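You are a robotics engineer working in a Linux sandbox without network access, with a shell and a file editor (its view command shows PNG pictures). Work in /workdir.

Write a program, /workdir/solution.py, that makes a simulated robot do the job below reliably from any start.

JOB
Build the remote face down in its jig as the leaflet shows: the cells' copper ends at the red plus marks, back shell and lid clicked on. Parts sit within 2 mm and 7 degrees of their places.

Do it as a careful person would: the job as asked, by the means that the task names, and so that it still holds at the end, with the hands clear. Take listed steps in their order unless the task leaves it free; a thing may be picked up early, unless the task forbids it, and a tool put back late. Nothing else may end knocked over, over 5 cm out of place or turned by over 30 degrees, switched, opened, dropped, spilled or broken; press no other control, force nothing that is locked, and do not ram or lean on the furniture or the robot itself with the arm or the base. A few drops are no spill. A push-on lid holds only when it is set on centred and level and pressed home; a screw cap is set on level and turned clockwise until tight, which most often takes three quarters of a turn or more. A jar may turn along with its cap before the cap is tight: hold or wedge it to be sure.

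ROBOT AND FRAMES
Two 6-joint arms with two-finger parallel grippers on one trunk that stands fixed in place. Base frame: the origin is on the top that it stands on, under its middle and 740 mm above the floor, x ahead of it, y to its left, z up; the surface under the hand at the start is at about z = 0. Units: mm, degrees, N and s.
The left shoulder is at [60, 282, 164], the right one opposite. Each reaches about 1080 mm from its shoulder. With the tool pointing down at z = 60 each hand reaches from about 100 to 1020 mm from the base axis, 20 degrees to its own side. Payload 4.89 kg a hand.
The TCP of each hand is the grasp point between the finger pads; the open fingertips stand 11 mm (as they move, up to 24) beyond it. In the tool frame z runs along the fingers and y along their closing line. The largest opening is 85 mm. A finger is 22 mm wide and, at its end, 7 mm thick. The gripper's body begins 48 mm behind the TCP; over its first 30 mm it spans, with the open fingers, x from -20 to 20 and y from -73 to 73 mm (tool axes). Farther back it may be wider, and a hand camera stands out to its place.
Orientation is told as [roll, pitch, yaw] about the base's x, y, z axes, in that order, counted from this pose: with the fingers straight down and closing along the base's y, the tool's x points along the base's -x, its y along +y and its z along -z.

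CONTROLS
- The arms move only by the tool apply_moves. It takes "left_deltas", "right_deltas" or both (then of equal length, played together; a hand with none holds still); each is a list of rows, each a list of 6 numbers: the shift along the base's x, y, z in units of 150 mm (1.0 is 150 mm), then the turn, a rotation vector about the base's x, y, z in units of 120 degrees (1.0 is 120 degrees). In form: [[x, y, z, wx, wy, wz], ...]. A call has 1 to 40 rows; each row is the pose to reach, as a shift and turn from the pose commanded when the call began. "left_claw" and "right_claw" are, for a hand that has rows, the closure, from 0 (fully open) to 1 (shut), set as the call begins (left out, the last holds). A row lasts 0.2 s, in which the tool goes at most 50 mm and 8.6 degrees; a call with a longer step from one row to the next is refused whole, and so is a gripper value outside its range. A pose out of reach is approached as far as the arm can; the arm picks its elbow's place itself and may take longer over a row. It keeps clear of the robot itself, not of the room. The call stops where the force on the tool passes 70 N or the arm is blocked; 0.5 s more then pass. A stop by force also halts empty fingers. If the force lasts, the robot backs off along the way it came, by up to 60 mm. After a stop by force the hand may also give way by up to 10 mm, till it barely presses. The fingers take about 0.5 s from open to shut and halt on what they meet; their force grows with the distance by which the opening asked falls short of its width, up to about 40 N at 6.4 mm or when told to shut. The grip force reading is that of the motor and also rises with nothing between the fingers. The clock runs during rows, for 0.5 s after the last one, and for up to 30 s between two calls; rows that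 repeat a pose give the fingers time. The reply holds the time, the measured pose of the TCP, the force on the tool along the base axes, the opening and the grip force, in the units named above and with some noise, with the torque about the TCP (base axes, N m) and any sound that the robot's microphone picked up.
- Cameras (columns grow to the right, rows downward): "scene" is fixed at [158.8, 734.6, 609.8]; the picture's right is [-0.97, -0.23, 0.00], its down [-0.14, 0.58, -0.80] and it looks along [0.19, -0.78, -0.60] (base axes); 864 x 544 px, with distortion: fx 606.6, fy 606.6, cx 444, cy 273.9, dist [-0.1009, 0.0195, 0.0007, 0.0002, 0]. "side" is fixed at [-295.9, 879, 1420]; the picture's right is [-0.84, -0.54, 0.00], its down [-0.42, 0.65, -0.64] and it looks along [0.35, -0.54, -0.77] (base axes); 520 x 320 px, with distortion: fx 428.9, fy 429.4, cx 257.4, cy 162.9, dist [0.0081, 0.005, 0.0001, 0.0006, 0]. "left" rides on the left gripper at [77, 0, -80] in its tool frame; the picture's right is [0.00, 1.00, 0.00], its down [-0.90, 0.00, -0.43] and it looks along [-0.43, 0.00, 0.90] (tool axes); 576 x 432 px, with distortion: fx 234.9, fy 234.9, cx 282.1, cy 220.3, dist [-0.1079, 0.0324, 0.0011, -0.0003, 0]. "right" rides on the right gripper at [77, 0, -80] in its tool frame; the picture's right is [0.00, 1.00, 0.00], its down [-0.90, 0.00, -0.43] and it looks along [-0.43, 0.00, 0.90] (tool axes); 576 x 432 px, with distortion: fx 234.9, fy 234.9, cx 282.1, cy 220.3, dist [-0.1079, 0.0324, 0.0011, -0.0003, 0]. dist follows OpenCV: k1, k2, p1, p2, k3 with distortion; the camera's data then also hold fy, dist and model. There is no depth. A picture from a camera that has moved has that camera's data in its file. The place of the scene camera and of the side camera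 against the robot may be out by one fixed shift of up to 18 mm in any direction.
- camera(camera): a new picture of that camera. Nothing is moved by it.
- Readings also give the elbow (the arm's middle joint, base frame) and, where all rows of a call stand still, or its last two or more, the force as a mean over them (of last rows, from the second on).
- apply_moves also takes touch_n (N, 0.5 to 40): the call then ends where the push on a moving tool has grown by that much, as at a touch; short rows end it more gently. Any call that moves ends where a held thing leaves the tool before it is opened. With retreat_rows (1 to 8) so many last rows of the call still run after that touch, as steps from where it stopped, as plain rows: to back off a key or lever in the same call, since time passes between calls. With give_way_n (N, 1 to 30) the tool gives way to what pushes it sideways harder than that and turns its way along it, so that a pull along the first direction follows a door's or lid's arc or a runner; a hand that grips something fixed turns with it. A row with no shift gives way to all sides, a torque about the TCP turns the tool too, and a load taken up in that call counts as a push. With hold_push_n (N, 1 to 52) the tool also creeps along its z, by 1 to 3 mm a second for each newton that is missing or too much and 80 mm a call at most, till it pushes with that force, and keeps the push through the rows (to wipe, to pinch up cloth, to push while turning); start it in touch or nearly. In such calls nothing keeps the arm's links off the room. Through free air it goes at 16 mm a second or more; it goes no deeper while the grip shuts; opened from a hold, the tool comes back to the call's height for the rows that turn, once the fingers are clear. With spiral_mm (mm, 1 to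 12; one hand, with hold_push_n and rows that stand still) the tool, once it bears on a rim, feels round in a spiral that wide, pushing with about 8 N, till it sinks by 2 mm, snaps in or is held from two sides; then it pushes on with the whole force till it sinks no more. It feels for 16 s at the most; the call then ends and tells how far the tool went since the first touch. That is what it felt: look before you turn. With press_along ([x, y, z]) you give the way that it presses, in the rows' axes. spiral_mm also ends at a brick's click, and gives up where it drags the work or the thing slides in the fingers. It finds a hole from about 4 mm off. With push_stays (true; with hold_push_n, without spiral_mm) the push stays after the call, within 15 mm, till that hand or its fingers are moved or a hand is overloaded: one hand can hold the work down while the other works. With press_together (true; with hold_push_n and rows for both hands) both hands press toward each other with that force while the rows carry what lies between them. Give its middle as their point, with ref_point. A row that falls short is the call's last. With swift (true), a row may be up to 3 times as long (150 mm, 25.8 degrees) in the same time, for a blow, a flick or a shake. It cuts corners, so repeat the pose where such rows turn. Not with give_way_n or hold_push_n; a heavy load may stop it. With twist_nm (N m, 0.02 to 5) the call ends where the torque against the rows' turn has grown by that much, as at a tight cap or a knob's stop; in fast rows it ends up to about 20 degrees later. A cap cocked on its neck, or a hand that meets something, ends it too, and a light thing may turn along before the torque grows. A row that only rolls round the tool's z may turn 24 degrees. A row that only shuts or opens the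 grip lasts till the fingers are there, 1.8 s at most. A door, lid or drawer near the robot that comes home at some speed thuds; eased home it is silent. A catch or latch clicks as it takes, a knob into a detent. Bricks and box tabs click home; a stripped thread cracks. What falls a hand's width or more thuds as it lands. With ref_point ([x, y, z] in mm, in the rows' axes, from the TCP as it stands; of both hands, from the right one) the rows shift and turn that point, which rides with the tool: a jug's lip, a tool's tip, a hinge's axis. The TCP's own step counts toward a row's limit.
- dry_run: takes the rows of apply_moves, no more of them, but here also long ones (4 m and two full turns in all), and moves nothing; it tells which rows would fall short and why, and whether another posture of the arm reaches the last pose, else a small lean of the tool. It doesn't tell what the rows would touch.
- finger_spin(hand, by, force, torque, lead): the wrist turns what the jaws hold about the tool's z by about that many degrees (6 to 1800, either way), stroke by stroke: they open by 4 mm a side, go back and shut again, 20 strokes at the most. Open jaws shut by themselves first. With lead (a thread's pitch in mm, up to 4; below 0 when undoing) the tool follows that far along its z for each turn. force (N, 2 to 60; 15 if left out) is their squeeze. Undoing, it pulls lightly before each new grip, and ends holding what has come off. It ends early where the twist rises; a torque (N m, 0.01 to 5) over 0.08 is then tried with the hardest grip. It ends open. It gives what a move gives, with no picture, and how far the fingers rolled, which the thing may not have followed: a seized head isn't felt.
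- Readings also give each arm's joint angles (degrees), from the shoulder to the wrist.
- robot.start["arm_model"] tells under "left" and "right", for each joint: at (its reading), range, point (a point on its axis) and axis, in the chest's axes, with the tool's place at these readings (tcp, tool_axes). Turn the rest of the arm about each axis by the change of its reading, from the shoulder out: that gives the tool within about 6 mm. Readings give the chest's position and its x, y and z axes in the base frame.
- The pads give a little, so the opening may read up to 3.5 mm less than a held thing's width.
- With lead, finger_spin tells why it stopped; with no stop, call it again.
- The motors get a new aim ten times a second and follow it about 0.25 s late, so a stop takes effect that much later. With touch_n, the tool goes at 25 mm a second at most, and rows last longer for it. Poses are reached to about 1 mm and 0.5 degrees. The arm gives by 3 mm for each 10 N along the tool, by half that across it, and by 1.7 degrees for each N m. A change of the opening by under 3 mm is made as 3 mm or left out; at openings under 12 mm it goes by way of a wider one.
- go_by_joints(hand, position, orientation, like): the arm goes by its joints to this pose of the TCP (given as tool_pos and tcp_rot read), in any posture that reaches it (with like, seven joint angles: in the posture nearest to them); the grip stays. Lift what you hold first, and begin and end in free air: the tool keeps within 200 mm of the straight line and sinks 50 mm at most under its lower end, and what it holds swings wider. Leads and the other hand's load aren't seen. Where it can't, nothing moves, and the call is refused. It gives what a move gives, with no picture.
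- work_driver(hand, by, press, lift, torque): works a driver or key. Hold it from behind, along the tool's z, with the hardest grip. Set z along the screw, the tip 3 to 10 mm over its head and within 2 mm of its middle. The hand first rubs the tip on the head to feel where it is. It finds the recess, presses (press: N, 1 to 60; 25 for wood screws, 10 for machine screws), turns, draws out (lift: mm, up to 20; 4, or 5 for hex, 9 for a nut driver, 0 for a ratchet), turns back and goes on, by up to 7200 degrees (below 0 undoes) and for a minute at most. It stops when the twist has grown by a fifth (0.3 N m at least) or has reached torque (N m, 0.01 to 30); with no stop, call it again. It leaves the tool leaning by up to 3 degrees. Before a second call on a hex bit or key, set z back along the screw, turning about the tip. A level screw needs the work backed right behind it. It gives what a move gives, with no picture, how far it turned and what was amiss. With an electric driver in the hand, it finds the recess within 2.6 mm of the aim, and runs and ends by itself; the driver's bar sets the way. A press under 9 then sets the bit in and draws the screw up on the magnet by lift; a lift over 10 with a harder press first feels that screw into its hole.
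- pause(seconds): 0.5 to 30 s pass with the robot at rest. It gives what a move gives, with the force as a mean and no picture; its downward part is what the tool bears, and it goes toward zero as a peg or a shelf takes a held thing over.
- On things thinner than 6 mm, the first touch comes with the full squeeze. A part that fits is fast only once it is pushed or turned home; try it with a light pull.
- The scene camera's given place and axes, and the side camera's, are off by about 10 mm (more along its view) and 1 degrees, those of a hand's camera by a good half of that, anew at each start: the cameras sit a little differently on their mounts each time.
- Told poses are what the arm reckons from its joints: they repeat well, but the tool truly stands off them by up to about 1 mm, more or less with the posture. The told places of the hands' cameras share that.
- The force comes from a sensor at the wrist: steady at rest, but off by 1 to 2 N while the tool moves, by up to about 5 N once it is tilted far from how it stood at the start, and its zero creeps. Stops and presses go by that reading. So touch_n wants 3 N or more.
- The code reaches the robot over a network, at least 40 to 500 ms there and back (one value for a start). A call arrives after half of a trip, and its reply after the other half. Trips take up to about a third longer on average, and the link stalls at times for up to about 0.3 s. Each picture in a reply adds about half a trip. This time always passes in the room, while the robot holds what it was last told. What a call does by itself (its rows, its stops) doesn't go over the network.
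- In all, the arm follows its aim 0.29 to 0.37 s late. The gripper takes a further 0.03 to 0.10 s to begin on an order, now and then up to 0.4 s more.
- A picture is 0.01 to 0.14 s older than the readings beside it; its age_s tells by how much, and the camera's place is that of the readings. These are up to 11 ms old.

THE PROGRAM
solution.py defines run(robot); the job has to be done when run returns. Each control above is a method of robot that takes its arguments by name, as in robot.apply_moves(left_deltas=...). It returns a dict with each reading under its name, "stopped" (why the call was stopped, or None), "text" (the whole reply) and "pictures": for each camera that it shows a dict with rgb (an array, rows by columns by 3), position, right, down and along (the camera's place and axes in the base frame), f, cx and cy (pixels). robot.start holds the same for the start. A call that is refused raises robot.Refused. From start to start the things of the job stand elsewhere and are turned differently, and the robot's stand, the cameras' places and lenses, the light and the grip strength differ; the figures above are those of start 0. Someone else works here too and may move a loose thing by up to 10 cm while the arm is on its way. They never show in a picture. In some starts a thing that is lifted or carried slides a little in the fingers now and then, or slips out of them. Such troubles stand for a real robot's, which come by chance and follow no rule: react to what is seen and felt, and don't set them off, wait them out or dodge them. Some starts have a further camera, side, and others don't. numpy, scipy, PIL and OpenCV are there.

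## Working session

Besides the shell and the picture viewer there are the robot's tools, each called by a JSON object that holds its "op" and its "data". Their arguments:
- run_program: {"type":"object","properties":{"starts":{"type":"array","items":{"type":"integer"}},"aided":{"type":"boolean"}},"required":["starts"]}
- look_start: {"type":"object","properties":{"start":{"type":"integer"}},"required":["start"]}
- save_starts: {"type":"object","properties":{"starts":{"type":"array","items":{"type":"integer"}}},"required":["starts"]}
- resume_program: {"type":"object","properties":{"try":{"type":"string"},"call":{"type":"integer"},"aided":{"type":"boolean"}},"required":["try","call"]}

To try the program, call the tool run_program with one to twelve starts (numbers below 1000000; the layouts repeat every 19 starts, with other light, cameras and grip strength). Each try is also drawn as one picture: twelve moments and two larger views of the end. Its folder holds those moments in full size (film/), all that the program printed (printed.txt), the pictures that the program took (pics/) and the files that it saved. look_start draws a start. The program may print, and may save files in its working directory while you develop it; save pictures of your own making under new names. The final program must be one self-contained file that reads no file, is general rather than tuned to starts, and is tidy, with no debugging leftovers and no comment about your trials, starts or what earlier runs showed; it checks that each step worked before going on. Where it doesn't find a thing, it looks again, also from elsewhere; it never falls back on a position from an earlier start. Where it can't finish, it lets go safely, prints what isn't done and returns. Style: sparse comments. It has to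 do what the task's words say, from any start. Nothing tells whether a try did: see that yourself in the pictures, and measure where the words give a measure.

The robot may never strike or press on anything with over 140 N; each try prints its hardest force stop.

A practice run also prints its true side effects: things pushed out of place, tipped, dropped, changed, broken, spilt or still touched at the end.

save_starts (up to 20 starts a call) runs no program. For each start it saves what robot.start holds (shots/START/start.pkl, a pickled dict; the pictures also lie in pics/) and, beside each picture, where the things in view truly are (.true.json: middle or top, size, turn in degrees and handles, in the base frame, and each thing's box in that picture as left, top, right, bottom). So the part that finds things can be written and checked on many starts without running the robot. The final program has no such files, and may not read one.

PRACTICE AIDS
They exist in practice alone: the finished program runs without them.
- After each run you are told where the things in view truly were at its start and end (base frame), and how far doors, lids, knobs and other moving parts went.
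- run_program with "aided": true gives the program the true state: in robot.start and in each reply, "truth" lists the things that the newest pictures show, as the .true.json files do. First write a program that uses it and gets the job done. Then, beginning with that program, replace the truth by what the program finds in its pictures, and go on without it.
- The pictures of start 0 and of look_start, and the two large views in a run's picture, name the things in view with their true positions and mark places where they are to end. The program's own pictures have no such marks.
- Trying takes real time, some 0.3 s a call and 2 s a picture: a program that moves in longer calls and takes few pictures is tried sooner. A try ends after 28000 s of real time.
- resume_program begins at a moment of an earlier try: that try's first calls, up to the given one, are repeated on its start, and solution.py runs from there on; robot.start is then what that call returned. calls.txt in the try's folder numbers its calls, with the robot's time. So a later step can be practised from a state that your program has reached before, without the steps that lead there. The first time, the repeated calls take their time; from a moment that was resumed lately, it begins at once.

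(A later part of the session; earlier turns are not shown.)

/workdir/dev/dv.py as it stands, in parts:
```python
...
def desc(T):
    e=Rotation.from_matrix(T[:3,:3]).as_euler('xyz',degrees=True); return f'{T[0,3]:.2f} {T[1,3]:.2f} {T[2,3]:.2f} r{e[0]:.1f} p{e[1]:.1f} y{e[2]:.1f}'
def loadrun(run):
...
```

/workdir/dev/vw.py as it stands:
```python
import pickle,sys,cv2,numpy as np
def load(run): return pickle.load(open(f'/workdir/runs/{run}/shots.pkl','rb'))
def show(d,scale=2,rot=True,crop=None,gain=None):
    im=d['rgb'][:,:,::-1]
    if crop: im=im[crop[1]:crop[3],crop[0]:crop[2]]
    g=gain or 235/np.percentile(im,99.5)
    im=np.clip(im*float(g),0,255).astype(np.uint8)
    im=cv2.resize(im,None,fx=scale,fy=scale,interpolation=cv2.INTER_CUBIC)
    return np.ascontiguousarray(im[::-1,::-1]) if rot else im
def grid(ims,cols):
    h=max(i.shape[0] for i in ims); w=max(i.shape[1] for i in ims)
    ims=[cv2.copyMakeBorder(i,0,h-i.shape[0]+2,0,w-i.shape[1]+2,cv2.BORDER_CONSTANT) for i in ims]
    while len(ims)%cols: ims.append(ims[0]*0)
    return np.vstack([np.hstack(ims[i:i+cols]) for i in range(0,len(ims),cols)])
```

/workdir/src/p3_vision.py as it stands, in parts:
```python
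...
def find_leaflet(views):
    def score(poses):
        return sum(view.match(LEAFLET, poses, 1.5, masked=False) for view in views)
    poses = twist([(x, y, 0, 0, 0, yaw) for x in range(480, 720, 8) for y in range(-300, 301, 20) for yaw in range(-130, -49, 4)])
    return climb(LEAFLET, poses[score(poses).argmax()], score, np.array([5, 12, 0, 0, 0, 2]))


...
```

```bash
cd /workdir && cat src/p5_task.py
```

```text
# ---------------------------------------------------------------- the job

def note(*words):
    pass


class Grip:
    """A tool pose in a part's frame, the part's width there, and how far under it the jaws are told to shut."""

    def __init__(self, tips, width, squeeze, cost=0.0, on_table=False):
        self.tool = backed(tips, tip_reach(width))
        self.width, self.squeeze, self.cost, self.on_table = width, squeeze, cost, on_table


def top_grips(x, z, yaw, width, squeeze=7.0, sidestep=0.0):
    """Upright grips and, for places that the arm can't reach upright, leaning ones."""
    grips = []
    for flip, lean in itertools.product((0, 180), (0, 15, -15, 26, -26)):
        slope = np.tan(np.radians(lean))
        along = sidestep * np.sign(lean)
        rise = abs(slope) * (PAD_HALF - sidestep)
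        tips = pose(x, 0, z, yaw + flip) @ tool_at(along, 0, rise, 0, lean)
        grips.append(Grip(tips, width, squeeze, 40 * abs(lean)))
    return grips


def end_grips(model):
    """Grips on the ends of a thin part that lies flat; they leave its upper half free."""
    return [Grip(pose(-up * model.high[0], 0, 4.5 - PAD_HALF, pitch=90 * up) @ tool_at(0, 0, 0, 90 + 90 * up),
                 2 * model.high[1], 4.0, on_table=True) for up in (1, -1)]


class Step:
    """A part's seat in the jig, its grips, the height at which it meets its guides, and whether it clicks."""

    def __init__(self, model, seat, grips, entry, press_x=0.0, clicks=False):
        self.model, self.seat, self.grips = model, seat, grips
        self.entry, self.press_x, self.clicks = entry, press_x, clicks


CELL_GRIPS = top_grips(0, -1.7, 0, 10.5, sidestep=8)
STEPS = [
    Step(DISPLAY, pose(45, 0, 11), top_grips(0, 0.0, 0, 34, 4), 3.0),
    Step(BUTTON, pose(9, 0, 11), top_grips(-4, -0.6, 0, 28, 4), 4.0, -4),
    Step(MAT, pose(-31.2, 0, 11), top_grips(0, -1.0, 0, 38, 4), 3.0),
    Step(WINDOW, pose(74, 0, 11), top_grips(0, 6.0, 90, 4.6) + end_grips(WINDOW), 5.0),
    Step(BOARD, pose(-1, 0, 16.1), top_grips(3, 3.2, 0, 12), 3.9, 3),
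    Step(BACK, pose(0, 0, 16), top_grips(5, 5.0, 0, 50.4), 6.5, 5, clicks=True),
    Step(PLATE, pose(-68.05, 0, 21), top_grips(0, 6.2, 90, 3) + end_grips(PLATE), 5.7),
    Step(CELL, pose(-44, 9.5, 26.25), CELL_GRIPS, 9.5),
    Step(CELL, pose(-44, -9.5, 26.25, 180), CELL_GRIPS, 9.5),
    Step(LID, pose(-46.4, 0, 24.3), top_grips(0, 3.0, 0, 50.2), 4.0, clicks=True),
]
NUDGES = [(0, 0), (0.8, 0), (-0.8, 0), (0, 0.8), (0, -0.8)]
ATTEMPTS = 6


class Job:
    def __init__(self, robot):
        self.link = Link(robot)
        self.room = Room()
        self.left, self.right = (Hand(self.link, self.room, name) for name in ('left', 'right'))
        self.left.other, self.right.other = self.right, self.left
        self.hand = None
        self.grip = None
        self.jig = {}
        self.placed = []
        self.views = []

    def use(self, hand):
        if hand is not self.hand:
            hand.other.travel(hand.other.rest, FULL_OPENING)
            self.hand = hand

    def look(self, tag):
        return self.hand.look()

    def work(self):
        """The jig and the parts in it, each with its pose in the jig."""
        return [(JIG, pose())] + [(step.model, step.seat) for step in self.placed]

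    # ---- getting to know the bench

    def survey(self):
        for hand in (self.left, self.right):
            hand.move(shifted(hand.tool, z=max(0.0, 340 - hand.tool[2, 3])), 40)
            hand.move(tool_at(380, 250 * hand.side, 340), 40)
        for hand in (self.right, self.left):
            self.use(hand)
            hand.travel(hand.looking_at(np.array([320, 260 * hand.side, 0]), 350))
            self.views.append(self.look('high'))
            self.see_room(self.views[-1])
            self.calibrate(self.find(JIG))
            self.sweep()

    def calibrate(self, jig):
        hand, views = self.hand, []
        for yaw, lean, distance in ((0, CAMERA_LEAN, 175), (70 * hand.side, 0, 165), (-70 * hand.side, 0, 165)):
            hand.travel(hand.looking_at(jig[:3, 3], distance, yaw, lean))
            views.append(self.look('calib'))
        self.jig[hand], quality = fit_mount(hand, views, [self.jig_in(view, jig) for view in views])
        note('calib', hand.name, self.jig[hand], quality, untwist(inv(NOMINAL_MOUNT) @ hand.mount))

    def sweep(self):
        hand = self.hand
        for y in (0, 200, 390):
            hand.travel(hand.looking_at(np.array([330, y * hand.side, 0]), 230, -90 * hand.side), FULL_OPENING)
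            self.views.append(self.look('low'))

    # ---- taking a part

    def meeting_pose(self, hand):
        return tool_at(360, 20 * hand.side, 150, -90 * hand.side, -45)

    def choose(self, step, T, hands):
        """Picks a hand and a grip; returns the grip and the part's pose, renamed if it is alike both ways round."""
        options = []
        for hand, grip, same in itertools.product(hands, step.grips, step.model.symmetries):
            U = T @ same
            take, seat = U @ grip.tool, self.jig[hand] @ step.seat
            if take[2, 2] > -0.6:
                continue
            put = self.meeting_pose(hand) if grip.on_table else seat @ grip.tool
            room = min(hand.clearance(shifted(V, z=z), grip.width + 14, None if hand.other.load else hand.other.rest)
                       for V in (take, put) for z in (0, 40))
            cost = (grip.cost + 200 * (hand is not self.hand) + 20 * max(0, 15 - room) + 2 * turn_between(U, seat)
                    + abs(hand.wrist_turn(take)) + abs(hand.wrist_turn(put)))
            if room > 0:
                options.append((cost, len(options), hand, grip, U, take, put))
        for _, _, hand, grip, U, take, put in sorted(options)[:8]:
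            self.use(hand)
            routes = [hand.route(take, opening=grip.width + 14), hand.route(put, take, opening=grip.width)]
            if all(routes) and hand.reaches(*routes):
                return grip, U
        raise Stuck('no hand reaches it')

    def examine(self, step, T):
        """Looks at the part from two sides and ends with the open fingers over it."""
        model, views = step.model, []
        for _ in range(6):
            grip, T = self.choose(step, T, (self.left, self.right))
            hand, take = self.hand, T @ grip.tool
            views = [view for view in views if view.hand is hand]
            if views:
                hand.travel(shifted(take, z=self.headroom(model, T, grip) + 9), grip.width + 16)
            else:
                yaw = split_turn(take)[0]
                asides = [hand.raised(tool_at(*take[:3, 3], yaw + turn)) for turn in (70, -70, 40, -40)]
                hand.travel(next((U for U in asides if hand.clearance(U, FULL_OPENING) > 3), hand.raised(take)), FULL_OPENING)
            views.append(self.look('hover' if views else 'aside'))
            before, (T, views) = T, self.locate(model, T, views)
            note('part', T, len(views))
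            if len(views) > 1 and norm(T[:3, 3] - before[:3, 3]) < 5 and turn_between(T, before) < 12:
                return grip, T
        raise Stuck('it does not stay in one place')

    @staticmethod
    def headroom(model, T, grip):
        """How far the fingertips are under the part's top when they hold it."""
        tips = apply(T @ grip.tool, [[x, y * grip.width / 2, tip_reach(grip.width)] for x in (-11, 11) for y in (-1, 1)])
        return apply(T, model.corners)[:, 2].max() - tips[:, 2].min()

    def pick(self, step, T):
        grip, T = self.examine(step, T)
        hand, model = self.hand, step.model
        if tilt_of(T) < 3 or model is CELL and abs(T[2, 0]) < 0.1:
            T = levelled(T)
        take = T @ grip.tool
        if grip.on_table:
            take = tool_at(*take[:3, 3] - [0, 0, 2], split_turn(take)[0])
        hand.move(backed(take, self.headroom(model, T, grip) + 3))
        if hand.feel(take, 5, opening=grip.width + 6):
            note('touched on the way down', hand.tool[2, 3] - take[2, 3])
        self.close_on(model, T, grip)
        hand.move(hand.raised(hand.tool), 8)
        self.watch_load(self.look('lifted'))

    def close_on(self, model, T, grip):
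        hand = self.hand
        hand.grip(max(0.0, grip.width - grip.squeeze))
        note('grip', untwist(inv(T @ grip.tool) @ hand.tool), hand.opening, hand.read('finger_force'), hand.read('ft_force'))
        self.grip = grip
        if not self.holding():
            raise Stuck('the fingers did not get it')
        hand.load = model, inv(hand.tool) @ T

    def holding(self):
        return abs(self.hand.opening - self.grip.width) < 1.6

    def watch_load(self, view):
        model, held = self.hand.load
        if not self.holding():
            raise Stuck('it slipped out of the fingers')
        T, quality = self.follow_load(model, held, view)
        self.hand.load = model, inv(view.tool) @ T
        note('held', untwist(inv(held) @ self.hand.load[1]), quality, self.hand.opening)

    def follow_load(self, model, held, view):
        to_part = abs(held[:3, :3].T)
        spread = np.r_[to_part @ [1, 0.5, 0.5], to_part @ [0.7, 2, 1.5]]
        return fit_edges(model, view.tool @ held, [view], spread)

    def hand_over(self, step):
        """The other hand takes the part by its top."""
        giver, taker, model = self.hand, self.hand.other, step.model
        giver.travel(self.meeting_pose(giver))
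        self.watch_load(self.look('offered'))
        T = self.jig[taker] @ inv(self.jig[giver]) @ giver.tool @ giver.load[1]
        grip = max((g for g in step.grips if not g.cost and not g.on_table), key=lambda g: -(T @ g.tool)[0, 0])
        self.hand, views = taker, []
        taker.travel(backed(T @ grip.tool, 110), grip.width + 16)
        for distance, roll in ((40, 45), (16, 0)):
            taker.move(backed(T @ grip.tool, distance) @ pose(yaw=roll * taker.side))
            views.append(self.look('taking'))
        fingers = finger_model(giver.opening), self.jig[taker] @ inv(self.jig[giver]) @ giver.tool
        before = T
        T, quality = fit_edges(model, T, views, [1.5, 1.5, 1.5, 2, 2, 2], [fingers])
        note('offered', untwist(inv(before) @ T), quality)
        taker.move(backed(T @ grip.tool, 9))
        if taker.feel(T @ grip.tool, 5, opening=grip.width + 6):
            note('touched', untwist(inv(T @ grip.tool) @ taker.tool))
        self.close_on(model, T, grip)
        giver.grip(giver.opening + 8)
        giver.load = None
        taker.move(backed(taker.tool, 40), 8)
        giver.move(backed(giver.tool, 80))
        giver.travel(giver.rest, FULL_OPENING)
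        self.watch_load(self.look('lifted'))

    # ---- putting it in

    def see_jig(self, views):
        hand = self.hand
        screens = [(model, self.jig[hand] @ at) for model, at in self.work()]
        if hand.load:
            screens.append((hand.load[0], hand.tool @ hand.load[1]))
        model, at = next((item for item in self.work() if item[0] is BACK), (JIG, pose()))
        T, quality = fit_edges(model, self.jig[hand] @ at, views, [0.7, 0.7, 0.3, 0.1, 0.1, 0.3],
                               [s for s in screens if s[0] is not model], (3, 2, 1.5))
        note('jig', untwist(inv(self.jig[hand]) @ T @ inv(at)), quality)
        return T @ inv(at)

    def release_height(self, step):
        """How far over its seat the part has to be let go for the fingers to clear the work."""
        width, tip = self.grip.width, tip_reach(self.grip.width)
        soles = [(x, side * (width / 2 + y), tip - rise) for side in (1, -1)
                 for half, thick, rise in ((PAD_HALF, PAD_THICK, 0), (8, 13.5, 4.5))
                 for x in np.linspace(-half, half, 12) for y in np.arange(0.5, thick + 2, 1.0)]
        height = 0.0
        for model, at in self.work():
            p, b = apply(inv(at) @ step.seat @ inv(self.hand.load[1]), soles)[:, None], model.boxes
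            over = ((p[..., :2] > b[:, [0, 2]] - 0.4) & (p[..., :2] < b[:, [1, 3]] + 0.4)).all(2)
            height = max(height, (over * (b[:, 5] - p[..., 2])).max())
        return height

    def put(self, step):
        hand = self.hand

        def tool(jig, height, x=0.0, y=0.0):
            return jig @ shifted(step.seat, x, y, height) @ inv(hand.load[1])
        hand.travel(tool(self.jig[hand], max(step.entry, self.release_height(step)) + 7))
        view = self.look('over')
        self.watch_load(view)
        jig = self.see_jig([view])
        let_go = self.release_height(step)
        for x, y in NUDGES:
            hand.move(tool(jig, max(step.entry, let_go) + 2.5, x, y))
            touched = hand.feel(tool(jig, let_go - 0.7 * (let_go == 0), x, y), 10, 1.5)
            height = (inv(jig @ step.seat) @ hand.tool @ hand.load[1])[2, 3]
            note('down', touched, let_go, untwist(inv(jig @ step.seat) @ hand.tool @ hand.load[1]), hand.read('ft_force'))
            if not touched or height < max(let_go + 1.5, step.entry - 2):
                break
        else:
            raise Stuck('it does not go in')
        hand.grip(self.grip.width + 3.5)
        hand.load = None
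        hand.move(shifted(hand.tool, z=12), 5)
        return jig

    def press(self, step, jig):
        hand, model = self.hand, step.model
        top = apply(jig @ step.seat, [step.press_x, 0, model.high[2]])
        yaw = split_turn(hand.tool)[0]

        def fingertips(height):
            return tool_at(*top + [0, 0, tip_reach(0) + height], yaw)
        hand.move(fingertips(12), opening=0)
        for force in (8, 20, 30, 40)[:4 if step.clicks else 1]:
            touched = hand.feel(fingertips(-2 - 0.4 * force), force, 2)
            note('press', force, touched, hand.tool[2, 3] - tip_reach(0) - top[2], hand.read('ft_force'))
            hand.move(fingertips(4))
        hand.move(fingertips(12))
        self.inspect(step, 'pressed')

    def inspect(self, step, tag):
        hand = self.hand
        hand.move(hand.raised(hand.tool), opening=FULL_OPENING)
        view = self.look(tag)
        screens = [(model, self.jig[hand] @ at) for model, at in self.work()]
        T, quality = fit_edges(step.model, self.jig[hand] @ step.seat, [view], [1, 1, 1, 2, 2, 2], screens)
        note(tag, untwist(inv(self.jig[hand] @ step.seat) @ T), quality)

    def back_off(self):
        hand = self.hand
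        if not (hand.load and self.holding()):
            hand.load = None
            hand.grip(min(FULL_OPENING, hand.opening + 4))
        hand.play(hand.between(hand.tool, hand.raised(hand.tool), 8))

    def assemble(self, step):
        for _ in range(ATTEMPTS):
            try:
                if not self.hand.load:
                    self.pick(step, self.find(step.model))
                if self.grip.on_table:
                    self.hand_over(step)
                self.press(step, self.put(step))
                return
            except Stuck as trouble:
                print(f'{step.model.name}: {trouble}')
                note('TROUBLE', trouble)
                self.back_off()
                self.look('trouble')
        raise Stuck('it could not be put in')

    def build(self):
        for step in STEPS[len(self.placed):]:
            note('==', step.model.name)
            self.assemble(step)
            self.placed.append(step)
        self.hand.travel(self.hand.rest)

    def run(self):
        self.survey()
        self.build()


def run(robot):
    Job(robot).run()
```

```bash
cd /workdir && cat dev/aid.py dev/dv.py dev/res.py dev/x3.py dev/t13.py dev/t15.py dev/t16.py dev/sh.py dev/sv.py
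```

```text
# ======== DEV ========
import pickle, traceback
np.set_printoptions(precision=2, suppress=True, linewidth=170)
LOG = open('log.txt', 'a', buffering=1)
def fmt(w):
    if isinstance(w, np.ndarray) and w.shape == (4, 4):
        e = Rotation.from_matrix(w[:3, :3]).as_euler('xyz', degrees=True)
        return f'<{w[0,3]:.1f} {w[1,3]:.1f} {w[2,3]:.1f} r{e[0]:.1f} p{e[1]:.1f} y{e[2]:.1f}>'
    if isinstance(w, float): return f'{w:.2f}'
    return str(w)
import time
T0 = time.time()
def note(*w): print(f'[{NOW[0]}]', *map(fmt, w), *([f'(wall {time.time() - T0:.0f}s, {time.time() % 10000:.0f})'] if w[0] == '==' else []), file=LOG)
NOW = [0]; TIMES = open('times.txt', 'a', buffering=1)
_call = Link.call
def call(self, control, **a):
    t = time.time(); t0 = self.readings['time']; r = _call(self, control, **a); NOW[0] += 1; print(NOW[0], control, 'touch_n' in a, round(self.readings['time'] - t0, 1), round(time.time() - t, 1), file=TIMES)
    if r.get('stopped') and 'touch_n' not in a: note('STOP', r['stopped'])
    for k in r:
        if k not in self.robot.start and k not in ('stopped', 'text', 'pictures', 'truth') and control == 'apply_moves' and not any(w in k for w in ('allow a turn', 'mean force', 'stopped in')): note('KEY', k, r[k])
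    for l in r.get('text', '').splitlines():
        if l.split(':')[0] not in r and not l.startswith('stopped') and control == 'apply_moves' or 'click' in l or 'thud' in l: note('TEXT', l[:300])
    if control == 'dry_run' and 'every row' not in r['text']: note('DRY', r['text'][:200])
    return r
Link.call = call
TRUE = {'front shell': 'front shell', 'display': 'display', 'key mat': 'key mat', 'power button': 'orange power button', 'red window': 'red window', 'circuit board': 'circuit board',
        'back shell': 'back shell', 'contact plate': 'contact plate', 'cell': 'small black cell', 'battery lid': 'battery lid', 'leaflet': 'leaflet'}
class Aided(Job):
    def __init__(s, robot):
        super().__init__(robot); s.shots = []; s.known = {}; s.learn()
    def learn(s):
        new = {}
        for t in s.link.readings['truth']: new.setdefault(t['name'], []).append(t)
        for k, v in new.items():
            if 'cell' in k and len(v) < 2: v = v + [t for t in s.known.get(k, []) if norm(np.array(t['centre']) - v[0]['centre']) > 5 and not s.hand.load]
            s.known[k] = v
    def look(s, tag):
        v = s.hand.look(); s.learn()
        s.shots.append(dict(picture=v.picture, name=s.hand.name, tool=v.tool, opening=v.opening, tag=tag, truth=s.link.readings['truth'], call=NOW[0], step=len(s.placed),
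                            load=s.hand.load and s.hand.load[1]))
        return v
    def poses(s, model):
        out = []
        for t in s.known[TRUE[model.name]]:
            if t['tilt'] > 60 and model in (WINDOW, PLATE): out += [pose(*t['centre'], t['yaw'] + a, p) @ pose(*-model.middle) for a in range(0, 180, 15) for p in (90, -90)]
            else: out.append(pose(*t['centre'], t['yaw']) @ pose(*-model.middle))
        return out
    def find(s, model):
        if model is JIG: t = s.known['front shell'][0]; return pose(*t['centre'][:2], 0, t['yaw'])
        P = [T for T in s.poses(model) if not any(st.model is model and norm((s.jig[s.hand] @ st.seat)[:3, 3] - T[:3, 3]) < 5 for st in s.placed)]
        return P[0]
    def locate(s, model, T, views):
        P = s.poses(model); c = lambda U: apply(U, model.middle)
        d = [norm(c(U) - c(T)) for U in P]; P = [U for U, e in zip(P, d) if e < min(d) + 1]
        if min(d) > 8: note('MOVED', min(d)); views = views[-1:]
        if len(views) > 1: P = [T]
        F = [fit_edges(model, U, views, [3, 3, 2, 5, 5, 5], reaches=(6, 4, 3, 2, 1.5, 1.5)) for U in P]
        U, q = max(F, key=lambda f: f[1]); note('fit', q)
        return min((U @ S for S in model.symmetries), key=lambda V: turn_between(V, T)), views
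    def see_room(s, view):
        j = s.find(JIG); t = s.known['leaflet'][0]
        s.room.right, s.room.front, s.room.leaflet = j[1, 3] - 610, j[0, 3] + 472, pose(*t['centre'][:2], 0, t['yaw'])
    def jig_in(s, view, jig):
        best = []
        rng = np.random.default_rng(0)
        b = view.rgb + 10; navy = np.clip((np.log(b[..., 2] / b[..., 0]) - .3) * 3, 0, 1) * np.clip((np.log(b[..., 2] / b[..., 1]) - .1) * 5, 0, 1)
        x = np.zeros(6)
        for sp in (10, 7, 4, 2, 1, .5):
            X = x + rng.normal(size=(1500, 6)) * sp * np.array([1, 1, 1, .1, .1, .15]); X[0] = x; T = jig @ twist(X); sc = 0
            for c, w, P in JIG.probes[:2]:
                q = view.project(np.einsum('kij,nj->kni', T[:, :3, :3], P[0]) + T[:, None, :3, 3]).astype(np.float32)
                sc = sc + w * cv2.remap(cv2.GaussianBlur(navy, (0, 0), 2 + sp * .3), q[..., 0], q[..., 1], cv2.INTER_LINEAR).mean(1)
            x = X[sc.argmax()]
        T, q = fit_edges(JIG, jig @ twist(x), [view], [5, 5, 5, 2, 2, 2], reaches=(6, 5, 4, 3, 2, 1.5)); note('jig_in', T, q)
        return T
def run(robot):
    job = Aided(robot)
    try:
        if 'RESUME' in globals():
            R = RESUME; NOW[0] = R['call']
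            for h in (job.left, job.right): h.mount = np.array(R['mounts'][h.name]); job.jig[h] = np.array(R['jig'][h.name])
            job.hand = min((job.left, job.right), key=lambda h: h.tool[2, 3]); job.placed = STEPS[:R['placed']]
            for t in R['known']:
                if t['name'] not in job.known or t['name'] == 'small black cell' and len(job.known[t['name']]) < 2: job.known.setdefault(t['name'], []).append(t)
            job.see_room(None)
            globals().get('experiment', lambda j: j.build())(job)
        else: globals().get('experiment', lambda j: j.run())(job)
        note('==', 'end')
    except Exception: traceback.print_exc(file=LOG); print(traceback.format_exc()[-300:])
    pickle.dump(dict(shots=job.shots, mounts={h.name: h.mount for h in (job.left, job.right)}, jig={h.name: T for h, T in job.jig.items()}), open('shots.pkl', 'wb'))
"""offline helpers on top of src"""
import sys,pickle,os
sys.path.insert(0,'/workdir/dev')
for f in ('p1_geometry','p2_models','p3_vision','p4_motion'):
    exec(compile(open(f'/workdir/src/{f}.py').read(),f,'exec'))
from vw import grid
np.set_printoptions(precision=2,suppress=True,linewidth=170)
class FakeHand:
    def __init__(s,name,mount=None): s.name=name; s.mount=NOMINAL_MOUNT.copy() if mount is None else mount
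def oldview(s,hands):
    h=hands[s['cam']]; r=s['read']; ro,pi,ya=r[s['cam']+'_tcp_rot']
    h.tool=pose(*r[s['cam']+'_tool_pos'],ya,pi,ro)@DOWN; h.opening=r[s['cam']+'_gripper_width']
    v=View(s,h); v.tag=s['tag']; return v
def overlay(v,items,half=None,size=420,label='',centre=None,edges=True):
    m,T=items[0]; c=v.project(apply(T,m.middle if centre is None else centre))
    if half is None: half=int(np.abs(v.project(apply(T,m.corners))-c).max()*1.15+8)
    k=size/(2*half); M=np.array([[k,0,size/2-k*c[0]],[0,k,size*.4-k*c[1]]])
    im=cv2.warpAffine(v.rgb[:,:,::-1],M,(size,int(size*.8)),flags=cv2.INTER_CUBIC)
    im=np.clip(im*235/max(np.percentile(im,99.5),40),0,255).astype(np.uint8).copy()
    for m,T in items if edges else ():
        if not len(m.edges): continue
        f=v.find_edges(m,T,1.5)
        for q,w in zip(v.project(apply(T,f[0])),f[3]):
            x,y=np.round(q*k+M[:,2]).astype(int); cv2.circle(im,(x,y),1,(0,255,255) if w>.3 else (255,0,255),-1)
    im=np.ascontiguousarray(im[::-1,::-1]); cv2.putText(im,label,(3,14),0,0.45,(255,255,255),2);cv2.putText(im,label,(3,14),0,0.45,(0,0,0),1)
    return im
def desc(T):
    e=Rotation.from_matrix(T[:3,:3]).as_euler('xyz',degrees=True); return f'{T[0,3]:.2f} {T[1,3]:.2f} {T[2,3]:.2f} r{e[0]:.1f} p{e[1]:.1f} y{e[2]:.1f}'
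def loadrun(run):
    D=pickle.load(open(f'/workdir/runs/{run}/shots.pkl','rb')); H={n:FakeHand(n,m) for n,m in D['mounts'].items()}; V=[]
    for s in D['shots']:
        h=H[s['name']]; h.tool=s['tool']; h.opening=s['opening']; v=View(s['picture'],h); v.tag=s['tag']; v.s=s; v.step=s['step']; V.append(v)
    room=Room(); K={}
    for s in D['shots'][::-1]:
        for t in s.get('truth',[]): K[t['name']]=t
    j=K['front shell']['centre']; room.right,room.front,room.leaflet=j[1]-610,j[0]+472,pose(*K['leaflet']['centre'][:2],0,K['leaflet']['yaw'])
    room.left=j[1]+600
    for h in H.values(): h.room=room
    return V,D
TRUE={'display':DISPLAY,'orange power button':BUTTON,'key mat':MAT,'red window':WINDOW,'circuit board':BOARD,'back shell':BACK,'contact plate':PLATE,'small black cell':CELL,'battery lid':LID}
def truth(v,name): return [t for t in v.s.get('truth',[]) if name in t['name']]
"""res.py RUN CALL PLACED > appended to solution.py"""
import sys,pickle
run,call,placed=sys.argv[1],int(sys.argv[2]),int(sys.argv[3])
D=pickle.load(open(f'/workdir/runs/{run}/shots.pkl','rb')); K={}
for s in D['shots']:
    if s['call']<=call or not K:
        new={}
        for t in s.get('truth',[]): new.setdefault(t['name'],[]).append({k:t[k] for k in('name','centre','yaw','tilt')})
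        for k,v in new.items():
            if len(v)>=len(K.get(k,[])): K[k]=v
print('RESUME =',dict(call=call,placed=placed,mounts={k:v.tolist() for k,v in D['mounts'].items()},jig={k:v.tolist() for k,v in D['jig'].items()},known=[t for v in K.values() for t in v]))


def experiment(job):
    job.survey()
    for step in (STEPS[3], STEPS[5], STEPS[9]):
        note('==', step.model.name); job.assemble(step); job.placed.append(step)
"""global search on the survey views"""
from dv import *
import time
only=sys.argv[1].split(',') if sys.argv[1]!='all' else None
for run in sys.argv[2:]:
    V,D=loadrun(run); S=[v for v in V if v.tag=='low' and v.step==0][:6]; K={}
    for v in V[:14]:
        for t in v.s['truth']:
            if v.tag in('low','high','calib'): K[t['name'],tuple(np.round(np.array(t['centre'])/5))]=t
    out=[];t0=time.time()
    for n,M in TRUE.items():
        if only and not any(o in n for o in only): continue
        C=sorted([(s,i,T) for i,v in enumerate(S) for s,T in (refine(M,T,[v],[1,1,2,1,1,2]) for T in search(M,v))],key=lambda c:-c[0])
        tr=[t for (k,_),t in K.items() if k==n]
        def err(T):
            t=min(tr,key=lambda t:norm(apply(T,M.middle)[:2]-t['centre'][:2])); return norm(apply(T,M.middle)[:2]-t['centre'][:2]), wrap(yaw_of(T)-t['yaw'])
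        good=[c for c in C if err(c[2])[0]<22]; bad=[c for c in C if err(c[2])[0]>=22]
        g=f"{good[0][0]:.2f} d{err(good[0][2])[0]:.0f} a{err(good[0][2])[1]:.0f}" if good else 'NONE'
        out.append(f"{n.split()[-1]} {g} /{bad[0][0] if bad else 0:.2f}"+(f" !!{apply(bad[0][2],M.middle).round()}" if bad and (not good or bad[0][0]>good[0][0]) else ''))
    print(run,f'{time.time()-t0:.0f}s',' | '.join(out))
from dv import *
import time
for run in sys.argv[1:]:
    V,D=loadrun(run); room=V[0].hand.room; true=room.leaflet; H=[v for v in V if v.tag=='high']; t=time.time()
    print(run,desc(true),'|',*[desc(find_leaflet(h)) + ' |' for h in (H[:1],H[1:],H)],round(time.time()-t,1),[desc(find_jig(v,search(JIG,v))[1])[-6:] for v in H])
"""close views: settle_on from a perturbed guess"""
from dv import *
import time
np.set_printoptions(precision=1);rng=np.random.default_rng(1); only=sys.argv[1].split(',')
for run in sys.argv[2:]:
    V,D=loadrun(run); NM=['display','orange power button','key mat','red window','circuit board','back shell','contact plate','small black cell','small black cell','battery lid']
    for i,v in enumerate(V[:-1]):
        if v.tag!='aside' or V[i+1].tag!='hover': continue
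        n=NM[v.step] if not run.startswith('013') else NM[3]; M=TRUE[n]
        if only!=['all'] and not any(o in n for o in only): continue
        t=min(truth(V[i+1],n),key=lambda t:norm(np.array(t['centre'])-V[i+1].tool[:3,3])); t0=time.time()
        C=sorted([refine(M,T,[v],[2,2,3,2,2,3]) for T in search(M,v)],key=lambda c:-c[0])
        near=[c for c in C if norm(apply(c[1],M.middle)-t['centre'])<25]; far=[c for c in C if norm(apply(c[1],M.middle)-t['centre'])>=25]
        if not near: print(run,n,'NONE'); continue
        s1,T1=settle_on(M,near[0][1],[v]); s2,T2=settle_on(M,T1,[v,V[i+1]]); s3=refine(M,T2,[V[i+1]],[.5]*6)[0]
        e=lambda T:f"{apply(T,M.middle)-t['centre']} z{T[2,3]:.1f} a{wrap(yaw_of(T)-t['yaw']):.0f} t{tilt_of(T):.1f}"+(f' up{T[2,0]:.1f}' if M.lies_flat(T) else '')
        print(f"{run[4:]} {n.split()[-1]:8} {near[0][0]:.2f}/{far[0][0] if far else 0:.2f} | {s1:.2f} {e(T1)} | {s2:.2f} ({s3:.2f}) {e(T2)} {time.time()-t0:.1f}s")
"""sh.py RUN MODEL tags... : crops round the truth of a part"""
from dv import *
V,D=loadrun(sys.argv[1]); name=sys.argv[2]; half=int(sys.argv[3]); tags=sys.argv[4].split(','); lo,hi=(map(int,sys.argv[5:7]) if len(sys.argv)>5 else (0,9999))
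ims=[]
for v in V:
    if v.tag in tags and lo<=v.s['call']<=hi and truth(v,name):
        t=truth(v,name)[0]; ims.append(overlay(v,[(CELL,pose(*t['centre']))],half,300,f"{v.s['call']} {v.tag} {v.hand.name}",edges=False))
cv2.imwrite('../tmp/a.png',grid(ims[:20],5))
from dv import *
ims=[]
for run in sys.argv[2:]:
    V,D=loadrun(run)
    for v in [v for v in V if v.tag in sys.argv[1].split(',')]:
        im=np.clip((v.rgb[...,::-1]/200)**.8*255,0,255); im[...,2]+=60*(1-v.free); im=np.clip(im,0,255).astype(np.uint8).copy()
        ims.append(cv2.resize(im,None,fx=.85,fy=.85,interpolation=cv2.INTER_AREA))
cv2.imwrite('../tmp/a.png',grid(ims[:12],3))
```

View /workdir/start0/pics/000_scene.png

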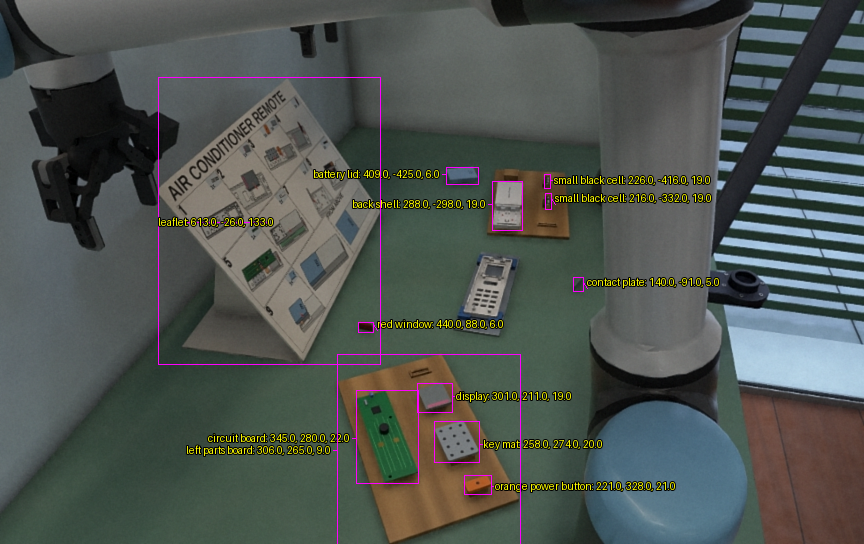

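```bash
cd /workdir && ls shots/0 shots/0/pics && python - <<'E'
import json,glob
for s in range(19):
    K={}
    for f in glob.glob(f'shots/{s}/pics/*.true.json'):
        d=json.load(open(f))
        L=d if isinstance(d,list) else d.get('things',d)
        for t in L: K[t['name'],tuple(round(c/5) for c in t['centre'])]=t
    print(s,' '.join(f"{k[0].split()[-1][:4] if 'parts' not in k[0] else k[0][0]+'B'}({t['centre'][0]:.0f},{t['centre'][1]:.0f},{t['centre'][2]:.0f};{t['yaw']:.0f}{'t%d'%t['tilt'] if t.get('tilt',0)>2 else ''})" for k,t in sorted(K.items())))
E
```

```text
shots/0:
pics
start.pkl

shots/0/pics:
000_left.json
000_left.png
000_left.true.json
000_right.json
000_right.png
000_right.true.json
000_scene.json
000_scene.png
000_scene.true.json
000_side.json
000_side.png
000_side.true.json
0 shel(288,-298,19;-83) lid(409,-425,6;-156) boar(345,280,22;-56) plat(140,-91,5;159) disp(301,211,19;-56) mat(258,274,20;-56) leaf(613,-26,133;-86) lB(306,265,9;-56) butt(221,328,21;-56) wind(440,88,6;-94) cell(216,-332,19;-83t9) cell(226,-416,19;-83t9)
1 shel(320,-258,19;-100) lid(461,-446,6;-99) boar(269,243,22;-101) plat(486,-363,5;11) disp(189,225,19;-101) shel(278,-45,14;-90) mat(204,301,20;-101) leaf(575,-35,133;-83) butt(216,365,21;-101) wind(282,341,14;-5) rB(273,-296,14;-100) cell(227,-354,19;-100t9) cell(241,-270,19;-100t9)
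2 shel(411,-362,19;162) lid(327,-515,9;-122t8) boar(414,253,22;-86) plat(414,-24,5;-58) disp(341,216,19;-86) mat(336,292,20;-86) leaf(582,11,133;-93) lB(373,260,9;-86) butt(331,357,21;-86) wind(139,306,6;-18) rB(336,-360,14;-106) cell(283,-412,19;-106t9) cell(308,-331,19;-106t9)
3 shel(438,-251,15;-78t10) lid(446,-405,6;-69) boar(262,281,22;-89) plat(390,-11,5;-104) disp(188,248,19;-89) shel(278,55,14;-90) mat(187,325,20;-89) leaf(581,104,133;-104) lB(222,290,9;-89) butt(186,390,21;-89) wind(419,367,6;-7) rB(338,-215,14;-90) cell(302,-280,19;-90t9) cell(302,-195,19;-90t9)
4 shel(454,-161,11;90) lid(451,-433,6;77) boar(256,204,22;-93) plat(215,-194,5;-123) disp(179,176,19;-93) shel(278,-45,14;-90) mat(183,253,20;-93) leaf(603,1,133;-87) butt(186,318,21;-93) wind(392,256,6;151) rB(338,-315,14;-90) cell(302,-380,19;-90t9) cell(302,-295,19;-90t9)
5 shel(256,-169,19;-102) lid(502,-161,6;97) boar(284,304,22;-120) plat(370,-203,5;-34) disp(203,314,19;-120) shel(278,55,14;-90) mat(242,380,20;-120) leaf(536,188,133;-83) butt(274,436,21;-120) wind(167,-11,6;-87) rB(207,-205,14;-102) cell(159,-262,19;-102t9) cell(176,-178,19;-102t9)
6 shel(451,-367,11;162) lid(403,-476,6;58) boar(227,196,22;-103) plat(354,89,5;169) disp(146,182,19;-103) mat(164,257,20;-103) leaf(560,4,133;-86) lB(190,215,9;-103) butt(179,320,21;-103) wind(424,105,6;-60) rB(265,-297,14;-98) cell(221,-356,19;-98t9) cell(233,-272,19;-98t9)
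7 shel(302,-324,19;-95) lid(502,-453,6;81) boar(310,260,22;-59) plat(345,40,5;-156) disp(263,194,19;-59) shel(278,-45,14;-90) mat(223,260,20;-59) leaf(614,-81,133;-88) lB(271,248,9;-59) butt(190,316,21;-59) wind(425,-105,6;105) rB(259,-365,14;-95) cell(218,-427,19;-95t9) cell(225,-342,19;-95t9)
8 shel(333,-167,17;-180t4) lid(461,-320,6;32) boar(298,208,22;-105) plat(445,-118,5;155) disp(217,196,19;-105) shel(278,-45,14;-90) mat(237,271,20;-105) leaf(617,-128,133;-91) lB(261,228,9;-105) butt(253,333,21;-105) wind(342,-28,6;-175) rB(338,-315,14;-90) cell(302,-380,19;-90t9) cell(302,-295,19;-90t9)
9 shel(308,-268,19;-69) lid(504,-424,6;-22) boar(299,257,22;-101) plat(263,117,5;86) disp(220,239,19;-101) shel(278,-45,14;-90) mat(234,315,20;-101) leaf(563,-90,133;-88) lB(262,274,9;-101) butt(246,378,21;-101) wind(305,402,2;-59t90) rB(287,-324,14;-69) cell(246,-318,19;-69t9) cell(276,-397,19;-69t9)
10 shel(275,-299,19;-82) lid(567,-413,6;-140) boar(357,200,22;-90) plat(396,-263,5;171) disp(283,167,19;-90) mat(282,244,20;-90) leaf(585,-11,133;-91) lB(317,209,9;-90) butt(282,309,21;-90) wind(208,-50,6;100) cell(203,-333,19;-82t9) cell(215,-418,19;-82t9)
11 shel(350,-219,19;-96) lid(548,-307,6;-97) boar(373,275,22;-114) plat(434,-150,5;114) disp(291,277,19;-114) shel(278,5,14;-90) mat(323,347,20;-114) leaf(577,-24,133;-89) butt(350,406,21;-114) wind(166,54,6;103) rB(306,-259,14;-96) cell(263,-320,19;-96t9) cell(272,-236,19;-96t9)
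12 shel(404,-309,19;-98) lid(380,-579,6;104) boar(303,186,22;-100) plat(168,-270,5;-42) disp(223,167,19;-100) shel(278,-95,14;-90) mat(236,243,20;-100) leaf(596,-42,133;-95) lB(265,202,9;-100) butt(247,307,21;-100) wind(328,59,2;93t90) rB(358,-348,14;-98) cell(313,-407,19;-98t9) cell(326,-323,19;-98t9)
13 shel(297,-277,19;-95) lid(440,-308,6;-1) boar(309,228,22;-88) plat(147,-80,5;173) disp(235,194,19;-88) mat(233,271,20;-88) leaf(553,11,133;-99) lB(269,237,9;-88) butt(231,336,21;-88) wind(378,-12,6;23) rB(253,-318,14;-95) cell(212,-380,19;-95t9) cell(219,-295,19;-95t9)
14 shel(293,-221,15;7t10) lid(393,-425,12;-163t16) boar(373,238,22;-90) plat(481,-339,5;139) disp(298,206,19;-90) shel(278,-45,14;-90) mat(298,283,20;-90) leaf(570,12,133;-83) lB(333,248,9;-90) butt(299,348,21;-90) wind(340,86,6;-117) rB(296,-364,14;-80) cell(258,-350,19;-80t9) cell(273,-434,19;-80t9)
15 shel(321,-284,19;-71) lid(407,-454,10;55t10) boar(259,268,22;-87) plat(435,-33,5;112) disp(186,232,19;-87) shel(228,-45,14;-90) mat(182,309,20;-87) leaf(577,-41,133;-89) lB(219,275,9;-87) butt(179,374,21;-87) rB(298,-339,14;-71) cell(258,-332,19;-71t9) cell(285,-412,19;-71t9)
16 shel(327,-256,19;-85) lid(389,-442,8;-66t8) boar(266,186,22;-98) disp(187,164,19;-98) shel(278,-45,14;-90) mat(198,241,20;-98) leaf(563,-140,133;-73) butt(208,305,21;-98) wind(438,353,6;102) rB(291,-304,14;-85) cell(254,-287,19;-85t9) cell(261,-372,19;-85t9)
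17 shel(362,-291,19;-170) lid(438,-471,6;-16) boar(334,185,22;-100) plat(369,-140,5;177) disp(255,166,19;-100) shel(278,-45,14;-90) mat(268,242,20;-100) leaf(614,-111,133;-86) lB(296,201,9;-100) butt(279,306,21;-100) wind(392,31,6;-6) rB(302,-330,14;-59) cell(261,-332,19;-59t9) cell(305,-404,19;-59t9)
18 shel(344,-205,19;-90) lid(337,-473,6;179) boar(303,271,22;-69) plat(254,-110,12;38t8) disp(244,214,19;-69) shel(228,5,14;-90) mat(217,286,20;-69) leaf(521,87,133;-90) lB(262,266,9;-69) butt(194,347,21;-69) wind(348,177,14;157) rB(303,-250,14;-90) cell(268,-315,19;-90t9) cell(268,-230,19;-90t9)
```

```bash
cd /workdir/dev && python sv.py high 011_start0 011_start7 011_start13 && python t15.py 011_start0 011_start7 011_start10 011_start13 013_start9 013_start12
```

```text
011_start0 613.00 -26.00 0.00 r0.0 p0.0 y-86.0 | 544.06 36.81 0.00 r0.0 p0.0 y-118.4 | 540.73 -20.04 -0.00 r0.0 p0.0 y-64.9 | 545.06 -21.43 0.00 r0.0 p0.0 y-66.5 | 0.7 ['y-89.9', 'y-90.1']
011_start7 614.00 -81.00 0.00 r0.0 p0.0 y-88.0 | 541.05 53.01 0.00 r0.0 p0.0 y-78.4 | 546.67 -60.36 0.00 r0.0 p0.0 y-72.2 | 538.86 -59.66 0.00 r0.0 p0.0 y-70.3 | 0.6 ['y-89.9', 'y-89.9']
011_start10 585.00 -11.00 0.00 r0.0 p0.0 y-91.0 | 557.48 51.47 0.00 r0.0 p0.0 y-93.4 | 561.17 -105.47 0.00 r0.0 p0.0 y-75.3 | 550.40 -3.96 0.00 r0.0 p0.0 y-79.2 | 0.7 ['y-90.2', 'y-89.9']
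011_start13 553.00 11.00 0.00 r0.0 p0.0 y-99.0 | 547.45 18.12 0.00 r0.0 p0.0 y-98.9 | 545.56 -34.97 -0.00 r0.0 p0.0 y-96.5 | 539.24 -10.10 0.00 r0.0 p0.0 y-95.6 | 0.8 ['y-89.9', 'y-90.0']
013_start9 563.00 -90.00 0.00 r0.0 p0.0 y-88.0 | 560.58 -132.03 0.00 r0.0 p0.0 y-84.9 | 510.89 58.18 0.00 r0.0 p0.0 y-80.3 | 524.46 -87.75 0.00 r0.0 p0.0 y-73.8 | 0.7 ['y-90.3', 'y-89.9']
013_start12 596.00 -42.00 0.00 r0.0 p0.0 y-95.0 | 542.20 -99.14 0.00 r0.0 p0.0 y-69.0 | 563.29 49.70 0.00 r0.0 p0.0 y-95.1 | 524.71 -17.30 0.00 r0.0 p0.0 y-117.3 | 0.6 ['y-90.2', 'y-89.9']
```

View /workdir/tmp/a.png

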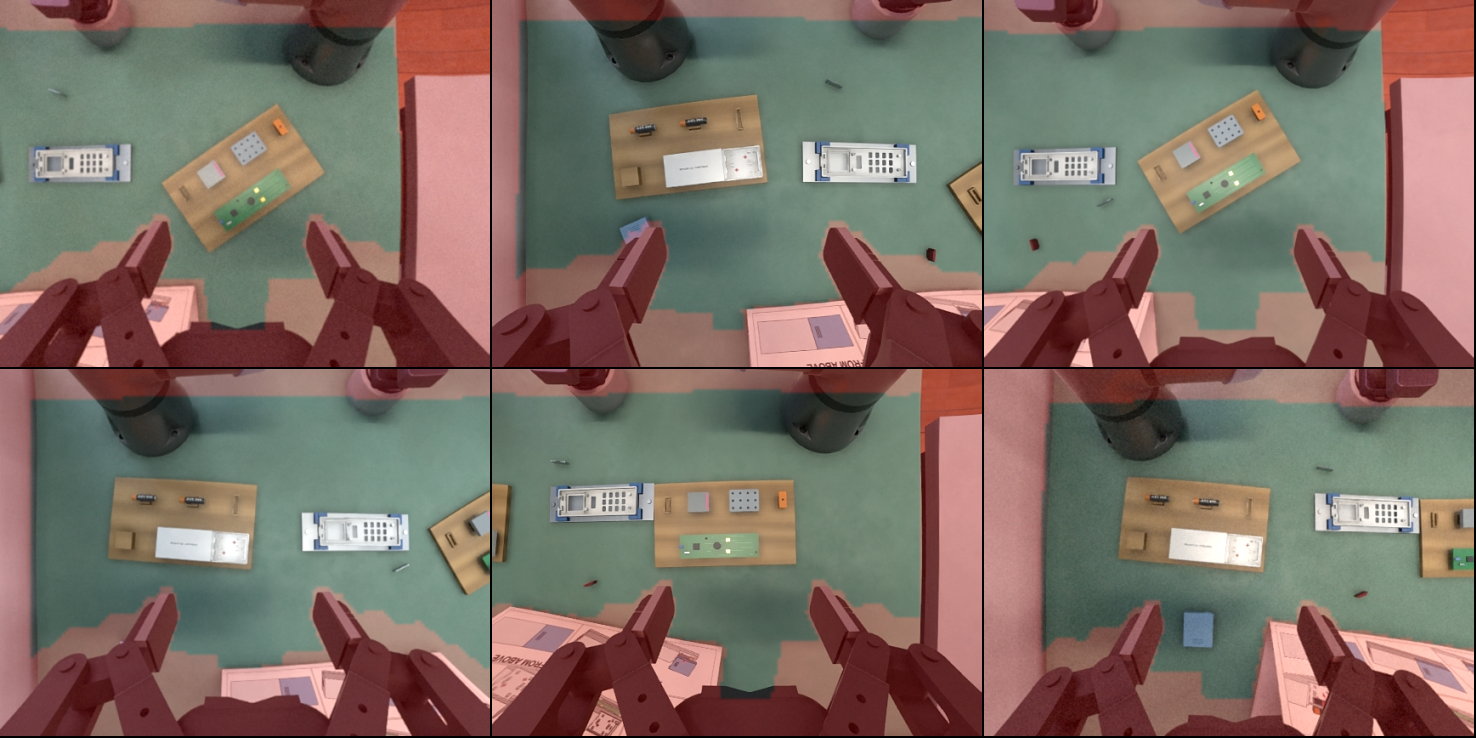

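```bash
cd /workdir/dev && cat > t15.py <<'E'
from dv import *
import time
for run in sys.argv[1:]:
    V,D=loadrun(run); room=V[0].hand.room; true=room.leaflet; H=[v for v in V if v.tag=='low' and v.step==0][:6]; t=time.time()
    print(run,desc(true),'|',*[desc(find_leaflet(h)) + ' |' for h in (H[:3],H[3:],H)],round(time.time()-t,1))
E
python t15.py 011_start0 011_start7 011_start10 011_start13 013_start9 013_start12; python sv.py low 011_start0 011_start13
```

```text
011_start0 613.00 -26.00 0.00 r0.0 p0.0 y-86.0 | 478.05 122.99 0.00 r0.0 p0.0 y-103.1 | 470.49 -137.75 0.00 r0.0 p0.0 y-73.2 | 470.47 -82.58 0.00 r0.0 p0.0 y-88.1 | 1.9
011_start7 614.00 -81.00 0.00 r0.0 p0.0 y-88.0 | 488.15 136.65 0.00 r0.0 p0.0 y-98.2 | 490.29 -213.73 0.00 r0.0 p0.0 y-72.8 | 470.61 -88.19 0.00 r0.0 p0.0 y-88.4 | 1.3
011_start10 585.00 -11.00 0.00 r0.0 p0.0 y-91.0 | 513.70 161.46 0.00 r0.0 p0.0 y-90.2 | 475.27 -253.54 0.00 r0.0 p0.0 y-100.5 | 487.40 -146.88 0.00 r0.0 p0.0 y-79.7 | 1.2
011_start13 553.00 11.00 0.00 r0.0 p0.0 y-99.0 | 464.90 145.70 0.00 r0.0 p0.0 y-94.8 | 470.92 -259.89 0.00 r0.0 p0.0 y-101.9 | 466.97 -60.64 0.00 r0.0 p0.0 y-89.8 | 1.3
013_start9 563.00 -90.00 0.00 r0.0 p0.0 y-88.0 | 560.47 -177.94 0.00 r0.0 p0.0 y-88.1 | 467.36 278.94 0.00 r0.0 p0.0 y-105.6 | 500.70 -90.43 0.00 r0.0 p0.0 y-64.9 | 1.5
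013_start12 596.00 -42.00 0.00 r0.0 p0.0 y-95.0 | 581.09 -193.59 0.00 r0.0 p0.0 y-93.1 | 615.42 143.08 0.00 r0.0 p0.0 y-98.1 | 597.18 -14.41 0.00 r0.0 p0.0 y-96.5 | 1.5
```

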